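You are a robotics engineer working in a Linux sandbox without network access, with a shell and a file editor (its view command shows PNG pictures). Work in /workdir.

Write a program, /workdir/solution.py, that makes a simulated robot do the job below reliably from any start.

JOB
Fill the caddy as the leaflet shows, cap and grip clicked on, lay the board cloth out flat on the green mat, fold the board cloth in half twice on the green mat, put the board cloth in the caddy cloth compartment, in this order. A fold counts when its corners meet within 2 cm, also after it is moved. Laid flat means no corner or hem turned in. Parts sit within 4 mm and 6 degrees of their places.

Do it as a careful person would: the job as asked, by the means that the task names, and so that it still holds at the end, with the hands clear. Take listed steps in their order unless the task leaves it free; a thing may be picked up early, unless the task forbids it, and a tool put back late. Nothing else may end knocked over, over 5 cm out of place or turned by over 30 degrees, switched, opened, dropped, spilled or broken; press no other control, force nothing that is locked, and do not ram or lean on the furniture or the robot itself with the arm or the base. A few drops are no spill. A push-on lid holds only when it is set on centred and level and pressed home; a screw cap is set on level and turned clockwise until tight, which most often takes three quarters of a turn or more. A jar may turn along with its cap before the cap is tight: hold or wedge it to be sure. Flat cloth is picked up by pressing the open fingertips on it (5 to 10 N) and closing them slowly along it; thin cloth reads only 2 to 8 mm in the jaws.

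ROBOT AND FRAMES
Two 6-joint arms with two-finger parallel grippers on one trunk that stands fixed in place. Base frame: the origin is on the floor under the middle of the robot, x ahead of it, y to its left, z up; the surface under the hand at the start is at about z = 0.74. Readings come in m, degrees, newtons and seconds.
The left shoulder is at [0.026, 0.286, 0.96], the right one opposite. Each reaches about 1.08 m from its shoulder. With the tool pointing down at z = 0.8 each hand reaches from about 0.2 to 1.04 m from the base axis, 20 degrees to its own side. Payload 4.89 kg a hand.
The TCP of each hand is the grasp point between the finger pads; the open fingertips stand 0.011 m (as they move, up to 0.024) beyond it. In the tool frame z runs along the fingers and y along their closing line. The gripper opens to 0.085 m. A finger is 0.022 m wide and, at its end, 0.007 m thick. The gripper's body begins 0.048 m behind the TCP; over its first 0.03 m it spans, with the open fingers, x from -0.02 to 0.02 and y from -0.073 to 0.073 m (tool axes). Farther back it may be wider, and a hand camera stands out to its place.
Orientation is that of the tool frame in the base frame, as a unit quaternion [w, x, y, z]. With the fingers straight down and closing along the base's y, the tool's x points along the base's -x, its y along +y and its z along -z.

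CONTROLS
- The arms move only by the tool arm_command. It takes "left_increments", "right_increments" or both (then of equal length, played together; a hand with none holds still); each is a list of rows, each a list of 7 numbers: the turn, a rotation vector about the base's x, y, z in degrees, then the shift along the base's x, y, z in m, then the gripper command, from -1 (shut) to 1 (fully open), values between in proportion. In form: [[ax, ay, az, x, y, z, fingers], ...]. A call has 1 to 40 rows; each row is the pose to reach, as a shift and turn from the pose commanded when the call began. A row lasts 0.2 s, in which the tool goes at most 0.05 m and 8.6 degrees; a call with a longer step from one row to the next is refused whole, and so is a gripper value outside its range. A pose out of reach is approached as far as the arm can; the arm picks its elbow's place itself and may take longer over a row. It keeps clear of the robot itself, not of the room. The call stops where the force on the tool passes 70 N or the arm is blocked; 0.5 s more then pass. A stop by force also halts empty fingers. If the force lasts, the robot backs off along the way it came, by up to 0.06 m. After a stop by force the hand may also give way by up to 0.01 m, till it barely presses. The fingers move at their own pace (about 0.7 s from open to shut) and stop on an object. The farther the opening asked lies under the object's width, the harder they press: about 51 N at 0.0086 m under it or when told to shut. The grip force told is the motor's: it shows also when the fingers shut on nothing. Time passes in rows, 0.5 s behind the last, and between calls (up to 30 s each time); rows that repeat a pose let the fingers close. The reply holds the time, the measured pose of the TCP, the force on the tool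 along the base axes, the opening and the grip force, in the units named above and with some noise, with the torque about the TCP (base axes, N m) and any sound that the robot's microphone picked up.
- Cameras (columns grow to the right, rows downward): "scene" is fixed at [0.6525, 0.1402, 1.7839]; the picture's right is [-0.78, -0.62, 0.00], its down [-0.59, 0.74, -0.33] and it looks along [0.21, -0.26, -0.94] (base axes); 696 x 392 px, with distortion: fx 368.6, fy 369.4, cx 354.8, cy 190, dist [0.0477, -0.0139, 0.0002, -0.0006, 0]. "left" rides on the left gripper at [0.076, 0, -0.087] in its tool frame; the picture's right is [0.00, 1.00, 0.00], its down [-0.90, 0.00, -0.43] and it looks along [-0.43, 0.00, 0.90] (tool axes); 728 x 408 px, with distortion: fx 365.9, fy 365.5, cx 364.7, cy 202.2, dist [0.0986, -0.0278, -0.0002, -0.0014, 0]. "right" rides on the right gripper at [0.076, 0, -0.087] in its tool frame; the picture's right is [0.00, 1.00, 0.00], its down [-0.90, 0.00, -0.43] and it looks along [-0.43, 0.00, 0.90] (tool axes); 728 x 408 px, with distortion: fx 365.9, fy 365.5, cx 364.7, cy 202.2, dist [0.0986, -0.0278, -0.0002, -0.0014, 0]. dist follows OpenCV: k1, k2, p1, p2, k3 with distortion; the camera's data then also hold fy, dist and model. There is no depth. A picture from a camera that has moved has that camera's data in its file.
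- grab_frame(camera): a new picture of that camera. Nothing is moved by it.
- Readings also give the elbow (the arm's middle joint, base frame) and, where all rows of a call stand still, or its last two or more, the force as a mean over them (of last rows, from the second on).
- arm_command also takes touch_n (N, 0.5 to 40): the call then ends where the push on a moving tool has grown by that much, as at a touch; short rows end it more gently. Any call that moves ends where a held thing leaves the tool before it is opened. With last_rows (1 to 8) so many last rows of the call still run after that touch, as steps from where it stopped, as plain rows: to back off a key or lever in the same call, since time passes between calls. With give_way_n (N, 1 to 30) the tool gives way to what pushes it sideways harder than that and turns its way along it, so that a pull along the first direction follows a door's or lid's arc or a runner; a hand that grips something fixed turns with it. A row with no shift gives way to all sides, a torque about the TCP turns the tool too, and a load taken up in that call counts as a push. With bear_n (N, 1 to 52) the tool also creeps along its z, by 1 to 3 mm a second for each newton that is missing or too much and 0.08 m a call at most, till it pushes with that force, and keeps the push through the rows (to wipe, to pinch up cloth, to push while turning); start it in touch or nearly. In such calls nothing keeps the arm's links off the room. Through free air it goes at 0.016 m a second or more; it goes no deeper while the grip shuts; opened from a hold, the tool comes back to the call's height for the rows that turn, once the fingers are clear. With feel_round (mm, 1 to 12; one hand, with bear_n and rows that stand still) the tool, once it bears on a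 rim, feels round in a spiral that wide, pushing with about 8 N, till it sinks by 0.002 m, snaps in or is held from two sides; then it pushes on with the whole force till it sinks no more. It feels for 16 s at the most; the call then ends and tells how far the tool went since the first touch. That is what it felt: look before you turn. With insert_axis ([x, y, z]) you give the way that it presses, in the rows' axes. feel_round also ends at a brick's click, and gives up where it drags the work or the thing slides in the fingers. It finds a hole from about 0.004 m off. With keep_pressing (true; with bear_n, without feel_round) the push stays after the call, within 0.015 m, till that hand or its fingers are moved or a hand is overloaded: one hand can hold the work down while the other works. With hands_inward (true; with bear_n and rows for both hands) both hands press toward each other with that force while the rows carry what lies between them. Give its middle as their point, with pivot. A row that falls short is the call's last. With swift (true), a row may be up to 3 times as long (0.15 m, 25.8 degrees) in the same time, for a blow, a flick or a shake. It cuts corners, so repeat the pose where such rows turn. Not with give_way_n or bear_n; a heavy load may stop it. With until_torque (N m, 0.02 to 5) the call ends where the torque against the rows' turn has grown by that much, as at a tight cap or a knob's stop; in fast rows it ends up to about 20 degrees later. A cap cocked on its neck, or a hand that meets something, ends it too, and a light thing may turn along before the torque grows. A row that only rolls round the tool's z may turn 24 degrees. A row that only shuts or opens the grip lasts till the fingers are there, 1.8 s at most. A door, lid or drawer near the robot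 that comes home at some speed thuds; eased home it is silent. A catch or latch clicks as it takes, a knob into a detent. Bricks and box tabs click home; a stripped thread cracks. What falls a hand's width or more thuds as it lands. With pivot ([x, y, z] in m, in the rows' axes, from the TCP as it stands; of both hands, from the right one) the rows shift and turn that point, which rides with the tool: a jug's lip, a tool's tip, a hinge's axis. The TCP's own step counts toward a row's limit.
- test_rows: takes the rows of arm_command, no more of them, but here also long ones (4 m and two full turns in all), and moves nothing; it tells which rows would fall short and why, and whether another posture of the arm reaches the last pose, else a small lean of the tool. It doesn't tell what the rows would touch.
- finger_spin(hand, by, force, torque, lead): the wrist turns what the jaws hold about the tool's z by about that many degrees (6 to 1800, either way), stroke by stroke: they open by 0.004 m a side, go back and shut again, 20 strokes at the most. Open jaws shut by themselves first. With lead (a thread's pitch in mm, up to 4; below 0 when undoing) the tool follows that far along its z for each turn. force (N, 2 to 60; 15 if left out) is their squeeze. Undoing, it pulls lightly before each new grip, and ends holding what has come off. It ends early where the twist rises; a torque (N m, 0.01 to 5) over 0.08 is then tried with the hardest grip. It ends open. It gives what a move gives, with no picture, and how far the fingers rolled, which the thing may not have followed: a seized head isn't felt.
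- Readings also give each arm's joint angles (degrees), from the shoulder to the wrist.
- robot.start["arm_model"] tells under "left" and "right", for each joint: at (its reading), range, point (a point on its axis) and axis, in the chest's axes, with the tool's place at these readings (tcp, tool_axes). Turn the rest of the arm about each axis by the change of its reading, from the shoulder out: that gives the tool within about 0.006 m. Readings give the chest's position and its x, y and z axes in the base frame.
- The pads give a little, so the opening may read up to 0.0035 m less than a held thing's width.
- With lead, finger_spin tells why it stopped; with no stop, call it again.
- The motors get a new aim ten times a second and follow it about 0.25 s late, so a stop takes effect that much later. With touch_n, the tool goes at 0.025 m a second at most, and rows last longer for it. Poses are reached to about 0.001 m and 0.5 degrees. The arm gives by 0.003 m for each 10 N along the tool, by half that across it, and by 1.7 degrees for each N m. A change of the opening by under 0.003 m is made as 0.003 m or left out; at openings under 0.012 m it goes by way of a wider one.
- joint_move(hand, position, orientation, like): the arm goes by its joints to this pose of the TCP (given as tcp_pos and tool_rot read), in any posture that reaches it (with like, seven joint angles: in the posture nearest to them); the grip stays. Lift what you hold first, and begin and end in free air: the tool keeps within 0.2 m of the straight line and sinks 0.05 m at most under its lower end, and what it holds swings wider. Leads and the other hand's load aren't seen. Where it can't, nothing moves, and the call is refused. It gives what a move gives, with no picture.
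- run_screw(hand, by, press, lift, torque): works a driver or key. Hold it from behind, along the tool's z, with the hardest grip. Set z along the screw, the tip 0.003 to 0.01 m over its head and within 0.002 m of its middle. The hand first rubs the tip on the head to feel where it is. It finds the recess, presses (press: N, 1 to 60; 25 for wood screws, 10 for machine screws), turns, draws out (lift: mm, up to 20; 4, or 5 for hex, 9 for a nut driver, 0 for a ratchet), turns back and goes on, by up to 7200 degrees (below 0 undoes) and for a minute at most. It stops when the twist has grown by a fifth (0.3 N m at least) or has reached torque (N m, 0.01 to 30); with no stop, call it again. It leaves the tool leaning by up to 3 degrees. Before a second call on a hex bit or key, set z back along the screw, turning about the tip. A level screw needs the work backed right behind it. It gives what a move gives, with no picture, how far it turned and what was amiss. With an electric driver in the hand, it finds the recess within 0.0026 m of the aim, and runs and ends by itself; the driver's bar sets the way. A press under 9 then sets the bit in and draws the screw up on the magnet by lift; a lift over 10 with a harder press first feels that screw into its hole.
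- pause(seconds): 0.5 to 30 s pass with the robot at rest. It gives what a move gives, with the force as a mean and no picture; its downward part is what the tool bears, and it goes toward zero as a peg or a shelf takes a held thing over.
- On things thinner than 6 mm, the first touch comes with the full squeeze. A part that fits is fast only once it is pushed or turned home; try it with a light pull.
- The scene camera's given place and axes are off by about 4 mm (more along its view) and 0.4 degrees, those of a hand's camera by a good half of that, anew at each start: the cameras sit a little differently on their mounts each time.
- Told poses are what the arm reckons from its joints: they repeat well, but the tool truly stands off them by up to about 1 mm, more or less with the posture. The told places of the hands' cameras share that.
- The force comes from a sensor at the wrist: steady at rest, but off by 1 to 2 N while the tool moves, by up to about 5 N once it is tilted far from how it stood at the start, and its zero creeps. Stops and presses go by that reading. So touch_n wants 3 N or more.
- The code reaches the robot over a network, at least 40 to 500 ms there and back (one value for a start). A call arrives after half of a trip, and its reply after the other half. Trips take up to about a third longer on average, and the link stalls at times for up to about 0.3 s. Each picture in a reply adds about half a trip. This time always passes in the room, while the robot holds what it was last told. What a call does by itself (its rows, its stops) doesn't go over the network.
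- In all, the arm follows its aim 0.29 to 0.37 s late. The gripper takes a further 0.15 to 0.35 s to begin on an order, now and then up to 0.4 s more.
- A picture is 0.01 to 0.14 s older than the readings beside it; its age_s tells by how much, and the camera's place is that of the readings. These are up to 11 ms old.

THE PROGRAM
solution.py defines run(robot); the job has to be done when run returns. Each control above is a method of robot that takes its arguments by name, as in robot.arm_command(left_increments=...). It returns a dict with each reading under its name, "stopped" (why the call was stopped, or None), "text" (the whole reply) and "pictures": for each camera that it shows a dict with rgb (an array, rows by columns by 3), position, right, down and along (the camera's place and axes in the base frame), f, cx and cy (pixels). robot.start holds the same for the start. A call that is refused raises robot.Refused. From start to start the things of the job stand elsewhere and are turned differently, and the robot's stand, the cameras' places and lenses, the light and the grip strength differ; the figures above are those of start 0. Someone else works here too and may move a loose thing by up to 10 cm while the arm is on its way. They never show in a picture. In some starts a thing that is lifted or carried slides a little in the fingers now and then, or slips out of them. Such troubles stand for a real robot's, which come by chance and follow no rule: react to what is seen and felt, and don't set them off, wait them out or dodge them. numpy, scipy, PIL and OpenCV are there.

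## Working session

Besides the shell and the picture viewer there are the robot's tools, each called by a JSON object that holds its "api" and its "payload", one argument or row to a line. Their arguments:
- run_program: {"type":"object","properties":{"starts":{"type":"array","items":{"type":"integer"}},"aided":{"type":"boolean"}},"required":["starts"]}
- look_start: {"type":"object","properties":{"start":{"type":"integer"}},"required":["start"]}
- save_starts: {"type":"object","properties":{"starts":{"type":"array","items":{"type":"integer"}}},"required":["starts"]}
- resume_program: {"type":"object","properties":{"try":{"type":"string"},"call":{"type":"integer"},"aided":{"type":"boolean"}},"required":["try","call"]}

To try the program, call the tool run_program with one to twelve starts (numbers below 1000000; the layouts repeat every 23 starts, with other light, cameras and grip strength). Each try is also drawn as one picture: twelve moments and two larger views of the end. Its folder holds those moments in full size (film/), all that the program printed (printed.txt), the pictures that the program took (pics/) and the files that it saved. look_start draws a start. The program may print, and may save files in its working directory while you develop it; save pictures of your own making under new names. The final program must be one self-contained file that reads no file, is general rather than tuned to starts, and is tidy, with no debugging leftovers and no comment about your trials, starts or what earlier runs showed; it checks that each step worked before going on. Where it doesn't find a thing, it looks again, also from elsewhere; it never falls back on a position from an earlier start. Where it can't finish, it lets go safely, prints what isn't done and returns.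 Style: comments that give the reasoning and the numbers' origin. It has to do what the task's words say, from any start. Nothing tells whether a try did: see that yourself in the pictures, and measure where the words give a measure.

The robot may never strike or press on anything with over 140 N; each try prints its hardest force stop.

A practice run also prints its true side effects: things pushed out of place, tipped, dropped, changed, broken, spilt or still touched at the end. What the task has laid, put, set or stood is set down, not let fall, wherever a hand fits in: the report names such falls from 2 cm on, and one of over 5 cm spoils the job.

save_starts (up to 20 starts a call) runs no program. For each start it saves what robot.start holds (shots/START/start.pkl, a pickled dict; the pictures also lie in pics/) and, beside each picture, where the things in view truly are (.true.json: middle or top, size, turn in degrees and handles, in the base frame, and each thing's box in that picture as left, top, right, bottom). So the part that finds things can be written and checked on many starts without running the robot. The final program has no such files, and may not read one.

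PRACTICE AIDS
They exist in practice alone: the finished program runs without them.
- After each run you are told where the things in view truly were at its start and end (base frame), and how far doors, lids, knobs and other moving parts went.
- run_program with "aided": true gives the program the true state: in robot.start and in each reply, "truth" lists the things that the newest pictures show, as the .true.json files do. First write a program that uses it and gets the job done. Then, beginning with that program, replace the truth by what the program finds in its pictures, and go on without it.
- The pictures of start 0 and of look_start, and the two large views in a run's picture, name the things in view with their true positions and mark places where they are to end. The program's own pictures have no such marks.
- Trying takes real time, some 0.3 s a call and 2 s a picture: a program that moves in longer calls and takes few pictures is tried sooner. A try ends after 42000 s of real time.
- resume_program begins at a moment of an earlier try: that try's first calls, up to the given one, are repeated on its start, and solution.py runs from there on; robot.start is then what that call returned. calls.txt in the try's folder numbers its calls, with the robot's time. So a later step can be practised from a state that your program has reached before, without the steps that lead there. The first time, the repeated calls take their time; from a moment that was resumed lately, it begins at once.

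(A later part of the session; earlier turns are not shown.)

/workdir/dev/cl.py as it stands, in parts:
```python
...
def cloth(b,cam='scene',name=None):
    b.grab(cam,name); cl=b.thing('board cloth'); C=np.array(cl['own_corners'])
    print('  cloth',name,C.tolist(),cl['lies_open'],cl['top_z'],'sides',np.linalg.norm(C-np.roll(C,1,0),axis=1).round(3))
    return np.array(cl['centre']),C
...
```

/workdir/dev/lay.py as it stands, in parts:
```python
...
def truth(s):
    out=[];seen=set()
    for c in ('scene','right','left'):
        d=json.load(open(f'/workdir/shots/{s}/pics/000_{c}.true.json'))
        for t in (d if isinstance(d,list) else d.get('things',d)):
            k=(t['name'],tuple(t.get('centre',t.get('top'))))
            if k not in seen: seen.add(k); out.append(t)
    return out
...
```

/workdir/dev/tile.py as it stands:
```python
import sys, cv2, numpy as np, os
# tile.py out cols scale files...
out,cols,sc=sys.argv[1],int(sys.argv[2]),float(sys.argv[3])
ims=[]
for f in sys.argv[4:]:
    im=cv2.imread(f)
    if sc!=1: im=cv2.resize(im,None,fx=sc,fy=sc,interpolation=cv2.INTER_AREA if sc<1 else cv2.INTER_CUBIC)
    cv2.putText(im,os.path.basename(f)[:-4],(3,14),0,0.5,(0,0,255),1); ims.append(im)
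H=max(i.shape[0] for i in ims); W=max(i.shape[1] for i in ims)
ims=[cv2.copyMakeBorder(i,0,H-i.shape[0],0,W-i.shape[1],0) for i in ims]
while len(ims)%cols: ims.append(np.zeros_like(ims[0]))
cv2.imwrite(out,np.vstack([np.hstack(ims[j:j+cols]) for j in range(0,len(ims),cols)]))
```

View /workdir/dev/a.png

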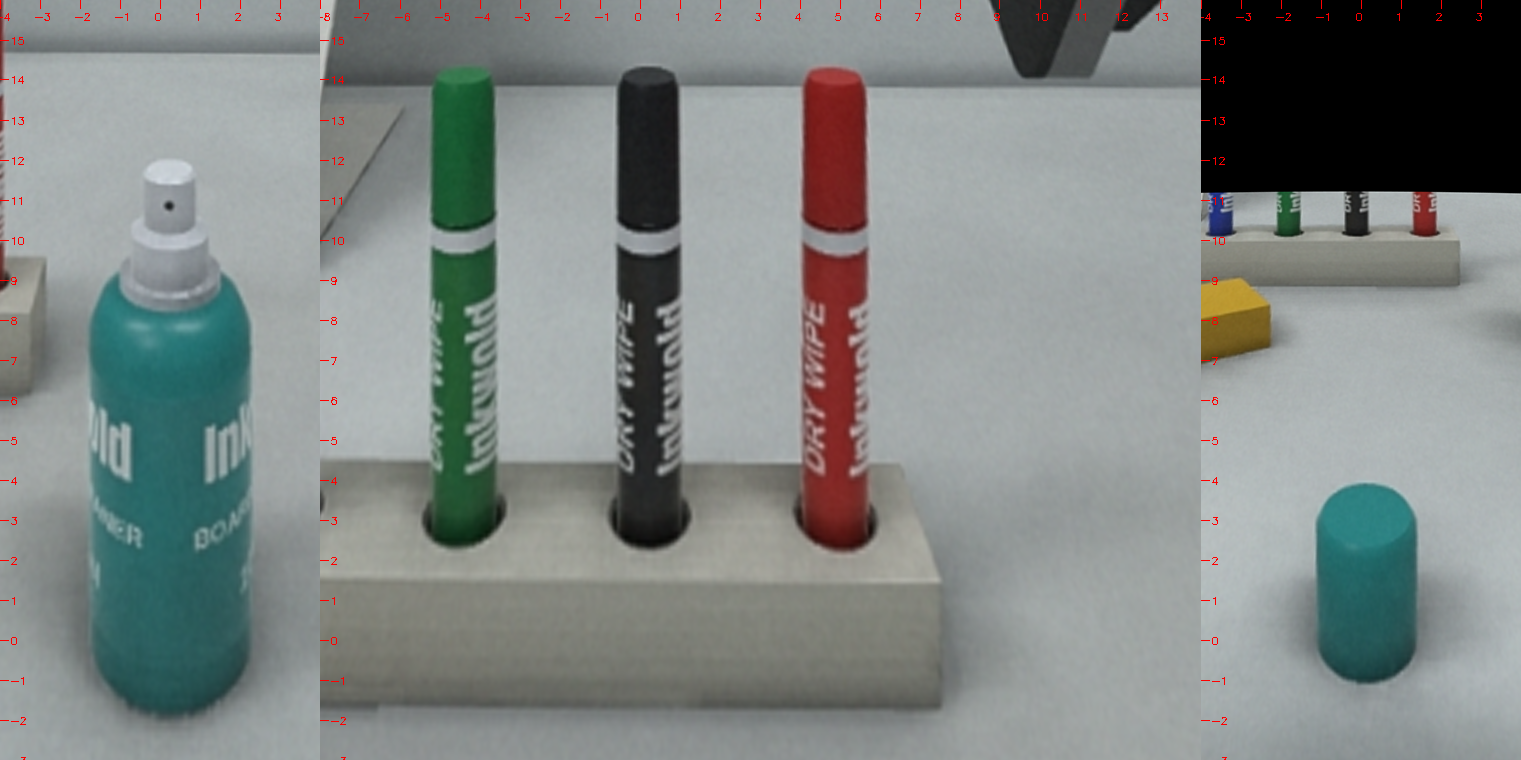

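```bash
mkdir -p /workdir/src; cd /workdir/src; cat > a_base.py <<'E'
"""Fill the board-care caddy, then spread, fold and stow the board cloth.

Lengths are in metres, angles in degrees, forces in newtons, all in the base frame.
A pose is a pair (position, rotation matrix).
"""
import cv2
import numpy as np
from scipy.spatial.transform import Rotation
np.set_printoptions(precision=4, suppress=True, linewidth=170)  #DBG

LEFT, RIGHT = HANDS = ('left', 'right')
SIDE = {LEFT: -1, RIGHT: 1}
TABLE = 0.74
UP = np.array([0., 0., 1.])


class Trouble(Exception):
    """A step that did not work, even after it was tried again."""


# ---------------------------------------------------------------- geometry

def unit(v):
    v = np.asarray(v, float)
    return v / np.maximum(np.linalg.norm(v, axis=-1, keepdims=True), 1e-12)


def norm(v):
    return np.linalg.norm(v, axis=-1)


def turn(vector):
    return Rotation.from_rotvec(vector, degrees=True).as_matrix()


def turn_of(R):
    return Rotation.from_matrix(R).as_rotvec(degrees=True)


def rx(angle):
    return turn(np.multiply.outer(angle, [1., 0., 0.]))


def ry(angle):
    return turn(np.multiply.outer(angle, [0., 1., 0.]))


def rz(angle):
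    return turn(np.multiply.outer(angle, UP))


def at(xy, z):
    return np.array([xy[0], xy[1], z], float)


def bearing(v):
    return np.degrees(np.arctan2(v[1], v[0]))


def heading(angle):
    return np.array([np.cos(np.radians(angle)), np.sin(np.radians(angle))])


def wrap(angle, period=360):
    return (angle + period / 2) % period - period / 2


def grid(*axes):
    """Every combination of the given values, one to a row."""
    return np.stack(np.meshgrid(*axes, indexing='ij'), -1).reshape(-1, len(axes)).astype(float)


def tool(spin=0., lean=0., roll=0.):
    """Fingers down, leaning toward the bearing `spin`, with the camera on the side behind."""
    return rz(spin) @ ry(-np.asarray(lean)) @ rx(roll) @ np.diag([-1., 1., -1.])


# ---------------------------------------------------------------- the arms' shape

# From robot.start["arm_model"]: the first joints stand here, upper arm and forearm span 0.817,
# the wrist is set off by 0.134 and 0.1, and the TCP lies 0.242 beyond it.
BASE = {LEFT: np.array([0.06, 0.42, 0.96]), RIGHT: np.array([0.06, -0.42, 0.96])}
MAX_STRETCH, MAX_ROLL = 0.806, 172
CAMERA, SIGHT = np.array([0.076, 0., -0.087]), unit([-0.43, 0., 0.90])
OPEN = 0.085


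def wrist(hand, p, z):
    """The wrist's centre, the normal of the arm's plane and the middle wrist joint's axis."""
    centre = p - 0.242 * z
    d = centre - BASE[hand]
    offset = np.arcsin(np.minimum(0.134 / np.hypot(d[..., 0], d[..., 1]), 1))
    swing = np.arctan2(d[..., 1], d[..., 0]) - SIDE[hand] * offset
    normal = np.stack([-np.sin(swing), np.cos(swing), 0 * swing], -1)
    return centre, normal, unit(np.cross(z, normal))


def posture(hand, p, R):
    """How far the arm is stretched, and how far its last joint is rolled."""
    z, x = R[..., 2], R[..., 0]
    centre, normal, axis = wrist(hand, p, z)
    stretch = norm(centre - 0.1 * axis - SIDE[hand] * 0.134 * normal - BASE[hand])
    return stretch, np.degrees(np.arctan2((np.cross(axis, x) * z).sum(-1), -(axis * x).sum(-1)))


def in_reach(hand, p, R):
    stretch, roll = posture(hand, p, R)
    return (stretch < MAX_STRETCH) & (abs(roll) < MAX_ROLL)


def rolled(hand, p, z, roll):
    """The orientation that has its fingers along z and the last joint at that roll."""
    x = turn(-z * roll) @ -wrist(hand, p, z)[2]
    return np.stack([x, np.cross(z, x), z], -1)


def tip(gap):
    """How far the fingertips stand beyond the TCP: they swing on 57 mm links, 11 to 24.5 mm."""
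    return -0.0323 + np.sqrt(0.057 ** 2 - (gap / 2 - 0.005) ** 2)


def clearance(hand, p, R, gap, balls):
    """For each pose, the least room between the hand or forearm and the balls (x, y, z, radius)."""
    if not len(balls):
        return np.ones(len(p))
    X = balls[:, :3].astype(np.float32)
    q = ((X - p[:, None]) @ R).astype(np.float32)
    q[..., 1] = abs(q[..., 1])

    def box(low, high):
        return norm(np.maximum(np.maximum(np.float32(low) - q, q - np.float32(high)), 0))

    def link(a, b):
        d, e = X - a[:, None], (b - a)[:, None]
        share = np.clip((d * e).sum(-1) / (e * e).sum(-1), 0, 1)
        return norm(d - share[..., None] * e) - 0.045

    centre, normal, axis = wrist(hand, p, R[..., 2])
    bend = centre - 0.1 * axis
    forearm = bend - SIDE[hand] * 0.134 * normal
    barrel = np.hypot(np.maximum(norm(q[..., :2]) - 0.039, 0),
                      np.maximum(abs(q[..., 2] + 0.18) - 0.105, 0))
    room = np.min([box([-0.011, gap / 2, -0.03], [0.011, gap / 2 + 0.012, tip(gap)]),  # fingers
                   box([-0.02, 0, -0.08], [0.02, gap / 2 + 0.03, -0.03]),              # knuckles
                   box([0.03, 0, -0.125], [0.10, 0.022, -0.07]),                       # camera
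                   box([-0.056, 0, -0.128], [0, 0.018, -0.084]),                       # plug box
                   barrel, link(centre + 0.02 * axis, bend), link(bend, forearm),
                   link(forearm, forearm + 0.2 * unit(BASE[hand] - forearm))], 0)
    return (room - balls[:, 3]).min(1)


def lowest(p, R, gap):
    """The height of the hand's lowest point."""
    corners = np.vstack([grid([-0.011, 0.011], [-gap / 2 - 0.007, gap / 2 + 0.007], [tip(gap)]),
                         grid([-0.02, 0.02], [-gap / 2 - 0.03, gap / 2 + 0.03], [-0.03]),
                         grid([-0.056, 0.10], [-0.022, 0.022], [-0.075]),
                         grid([-0.04, 0.04], [-0.04, 0.04], [-0.08, -0.28])])
    return p[..., 2] + (R[..., 2, :] @ corners.T).min(-1)


# ---------------------------------------------------------------- moving

class Arms:
    """Moves to poses in the base frame, on top of the robot's rows of increments."""

    def __init__(self, robot):
        self.robot, self.last = robot, robot.start
        self.gap = {hand: OPEN for hand in HANDS}   # the openings asked for
        self.heard = ''

    def pos(self, hand):
        return np.array(self.last[hand + '_tcp_pos'])

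    def rot(self, hand):
        return Rotation.from_quat(np.roll(self.last[hand + '_tool_rot'], -1)).as_matrix()

    def pose(self, hand):
        return self.pos(hand), self.rot(hand)

    def opening(self, hand):
        return self.last[hand + '_finger_gap']

    def force(self, hand):
        return np.array(self.last.get(hand + '_mean force', self.last[hand + '_force']))

    def torque(self, hand):
        return np.array(self.last[hand + '_wrist_torque'])

    def send(self, paths, gaps=None, **options):
        """Play one pose to a row for each hand. True if every row was reached."""
        gaps, done = gaps or {}, 0
        count = len(next(iter(paths.values())))
        finished = True
        while done < count and finished:
            rows = {}
            for hand, path in paths.items():
                p0, R0 = self.pose(hand)
                rows[hand] = []
                for k in range(done, min(done + 40, count)):
                    swing = turn_of(path[k][1] @ R0.T)
                    if norm(swing) > 165:   # a rotation vector would jump at half a turn
                        break
                    gap = gaps[hand][k] if hand in gaps else self.gap[hand]
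                    rows[hand].append([*map(float, swing), *map(float, path[k][0] - p0),
                                       float(np.clip(2 * gap / OPEN - 1, -1, 1))])
            size = min(map(len, rows.values()))
            self.last = self.robot.arm_command(
                **{hand + '_increments': rows[hand][:size] for hand in rows}, **options)
            done += size
            self.heard += self.last['text']
            finished = not self.last['stopped'] and 'out of reach' not in self.last['text']
            self.tell(options)  #DBG
        self.gap.update({hand: gaps[hand][-1] for hand in gaps})
        return finished

    def tell(self, options):  #DBG
        for l in self.last['text'].split('\n'):  #DBG
            if 'force on the tool changed' in l or ('touch_n' in options and 'touch' in l and 'sound' not in l): continue  #DBG
            if any(w in l for w in ('reach', 'sound', 'heard', 'stopped', 'click', 'went', 'left the')): dbg('   !', self.last['time'], l[:230])  #DBG

    def go(self, ways, step=0.045, hold=0, ease=False, **options):
        """Move each hand through its poses in straight lines, `step` to a row.

        The last joint's roll is blended, so that it never winds past its end. `hold` rows of
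        standing still follow. An orientation of None keeps the one before.
        """
        ways = {hand: [way] if isinstance(way, tuple) else way for hand, way in ways.items()}
        paths = {hand: [] for hand in ways}
        now = {hand: self.pose(hand) for hand in ways}
        for leg in zip(*ways.values()):
            goal = {hand: (np.array(p, float), now[hand][1] if R is None else R)
                    for hand, (p, R) in zip(ways, leg)}
            rolls = {hand: (posture(hand, *now[hand])[1], posture(hand, *goal[hand])[1])
                     for hand in ways}
            count = 1
            for hand in ways:
                length = norm(goal[hand][0] - now[hand][0])
                swing = np.degrees(np.arccos(min(1, now[hand][1][:, 2] @ goal[hand][1][:, 2])))
                # A row may turn by 8.6 degrees; the arm's own swing adds to the roll.
                count = max(count, length / step,
                            (abs(rolls[hand][1] - rolls[hand][0]) + swing) / 7.5 + 15 * length)
            count = int(np.ceil(count * (1.5 if ease else 1)))
            for hand in ways:
                (p0, R0), (p1, R1), (roll0, roll1) = now[hand], goal[hand], rolls[hand]
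                for t in np.arange(1, count + 1) / count:
                    t = t * t * (3 - 2 * t) if ease else t
                    p, z = p0 + t * (p1 - p0), unit(R0[:, 2] + t * (R1[:, 2] - R0[:, 2]))
                    paths[hand].append((p, rolled(hand, p, z, roll0 + t * (roll1 - roll0))))
            now = goal
        return self.send({hand: path + path[-1:] * hold for hand, path in paths.items()}, **options)

    def move(self, hand, *poses, **options):
        return self.go({hand: list(poses)}, **options)

    def shift(self, hand, by, **options):
        return self.move(hand, (self.pos(hand) + by, None), **options)

    def grip(self, gaps, rows=1, hold=0, **options):
        """Bring the jaws to these openings, evenly over so many rows."""
        steps = {hand: [*np.linspace(self.gap[hand], gap, rows + 1)[1:], *[gap] * hold]
                 for hand, gap in gaps.items()}
        return self.send({hand: [self.pose(hand)] * (rows + hold) for hand in gaps}, steps, **options)

    def picture(self, camera):
        reply = self.robot.grab_frame(camera=camera)
        self.truth = reply.get('truth')  #DBG
        keep(self, reply['pictures'][camera], camera)  #DBG
        return reply['pictures'][camera]
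E
cat > z_dbg.py <<'E'
import pickle, os  #DBG
_LOG = []  #DBG
_N = [0]  #DBG
def dbg(*a, loud=False):  #DBG
    line = ' '.join(('%.4f' % x if isinstance(x, float) else str(x)) for x in a)  #DBG
    open('log.txt', 'a').write(line + '\n')  #DBG
    if loud: print(line)  #DBG
def keep(arms, pic, camera):  #DBG
    _N[0] += 1; name = 'v%03d_%s' % (_N[0], camera)  #DBG
    cv2.imwrite(name + '.png', pic['rgb'][:, :, ::-1])  #DBG
    pickle.dump(dict({k: v for k, v in pic.items() if k != 'rgb'}, truth=arms.truth, camera=camera, state={k: v for k, v in arms.last.items() if k.startswith(('left', 'right', 'time'))}), open(name + '.pkl', 'wb'))  #DBG
    dbg('  pic', name, arms.last['time'])  #DBG
E
cat > ../dev/build.sh <<'E'
#!/bin/bash
# build.sh files... -> solution.py
cd /workdir/src; for f in "$@"; do cat $f; echo; echo; done > ../solution.py; python3 -m py_compile ../solution.py && wc -l ../solution.py
E
chmod +x ../dev/build.sh
```

```text
(no output)
```

```bash
cd /workdir; ls -la src dev/build.sh; tail -15 src/a_base.py; cat src/z_dbg.py | head -20
```

```text
-rwxr-xr-x 1 agent agent  186 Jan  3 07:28 dev/build.sh

src:
total 24
drwxr-xr-x 2 agent agent  4096 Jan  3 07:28 .
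drwxr-xr-x 8 agent agent  4096 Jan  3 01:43 ..
-rw-r--r-- 1 agent agent 10962 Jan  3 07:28 a_base.py
-rw-r--r-- 1 agent agent   677 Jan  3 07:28 z_dbg.py

    def shift(self, hand, by, **options):
        return self.move(hand, (self.pos(hand) + by, None), **options)

    def grip(self, gaps, rows=1, hold=0, **options):
        """Bring the jaws to these openings, evenly over so many rows."""
        steps = {hand: [*np.linspace(self.gap[hand], gap, rows + 1)[1:], *[gap] * hold]
                 for hand, gap in gaps.items()}
        return self.send({hand: [self.pose(hand)] * (rows + hold) for hand in gaps}, steps, **options)

    def picture(self, camera):
        reply = self.robot.grab_frame(camera=camera)
        self.truth = reply.get('truth')  #DBG
        keep(self, reply['pictures'][camera], camera)  #DBG
        return reply['pictures'][camera]
import pickle, os  #DBG
_LOG = []  #DBG
_N = [0]  #DBG
def dbg(*a, loud=False):  #DBG
    line = ' '.join(('%.4f' % x if isinstance(x, float) else str(x)) for x in a)  #DBG
    open('log.txt', 'a').write(line + '\n')  #DBG
    if loud: print(line)  #DBG
def keep(arms, pic, camera):  #DBG
    _N[0] += 1; name = 'v%03d_%s' % (_N[0], camera)  #DBG
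    cv2.imwrite(name + '.png', pic['rgb'][:, :, ::-1])  #DBG
    pickle.dump(dict({k: v for k, v in pic.items() if k != 'rgb'}, truth=arms.truth, camera=camera, state={k: v for k, v in arms.last.items() if k.startswith(('left', 'right', 'time'))}), open(name + '.pkl', 'wb'))  #DBG
    dbg('  pic', name, arms.last['time'])  #DBG
```

```bash
cd /workdir; cat > dev/g2.py <<'E'
import sys; sys.path.insert(0,'/workdir/dev')
exec(open('/workdir/src/a_base.py').read())
from lay import truth
for s in range(23):
    t=[t for t in truth(s) if t['name']=='kit caddy'][0]; c=np.array(t['centre']); M=rz(t['yaw'])
    r=lambda x,y: norm((c+M@[x,y,0]-BASE[RIGHT])[:2])
    print(s,t['yaw'],'recess %.3f bottle %.3f pens %.3f'%(r(-0.034,0.0815),r(0.074,0.102),max(r(-0.083,0.134),r(0.0265,0.134))))
E
python3 dev/g2.py; ls dev/sheet*.png
```

```text
0 -145.0 recess 0.835 bottle 0.742 pens 0.899
1 -106.0 recess 0.921 bottle 0.872 pens 0.992
2 -177.0 recess 0.771 bottle 0.661 pens 0.809
3 -161.0 recess 0.840 bottle 0.731 pens 0.886
4 -111.0 recess 0.881 bottle 0.830 pens 0.952
5 103.0 recess 0.736 bottle 0.722 pens 0.686
6 -120.0 recess 0.914 bottle 0.844 pens 0.984
7 89.0 recess 0.743 bottle 0.765 pens 0.716
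8 -107.0 recess 0.941 bottle 0.898 pens 1.013
9 -89.0 recess 0.915 bottle 0.925 pens 0.975
10 -106.0 recess 0.912 bottle 0.868 pens 0.983
11 167.0 recess 0.764 bottle 0.660 pens 0.785
12 156.0 recess 0.810 bottle 0.713 pens 0.821
13 -157.0 recess 0.818 bottle 0.712 pens 0.871
14 162.0 recess 0.858 bottle 0.758 pens 0.872
15 -117.0 recess 0.898 bottle 0.834 pens 0.970
16 -146.0 recess 0.932 bottle 0.834 pens 0.993
17 -113.0 recess 0.861 bottle 0.816 pens 0.932
18 -112.0 recess 0.876 bottle 0.824 pens 0.948
19 -170.0 recess 0.769 bottle 0.660 pens 0.813
20 -152.0 recess 0.945 bottle 0.841 pens 1.001
21 -97.0 recess 0.877 bottle 0.855 pens 0.946
22 -70.0 recess 0.915 bottle 0.934 pens 0.973
dev/sheet0.png
dev/sheet1.png
dev/sheet2.png
dev/sheet3.png
```

```bash
cd /workdir; python3 dev/tile.py dev/a.png 4 0.7 $(for s in 0 1 2 3 4 5 6 7 8 10 11 12 13 14 15 16 17 18 19 20 21 22; do cp shots/$s/pics/000_scene.png /tmp/s$s.png; echo /tmp/s$s.png; done)
```

```text
(no output)
```

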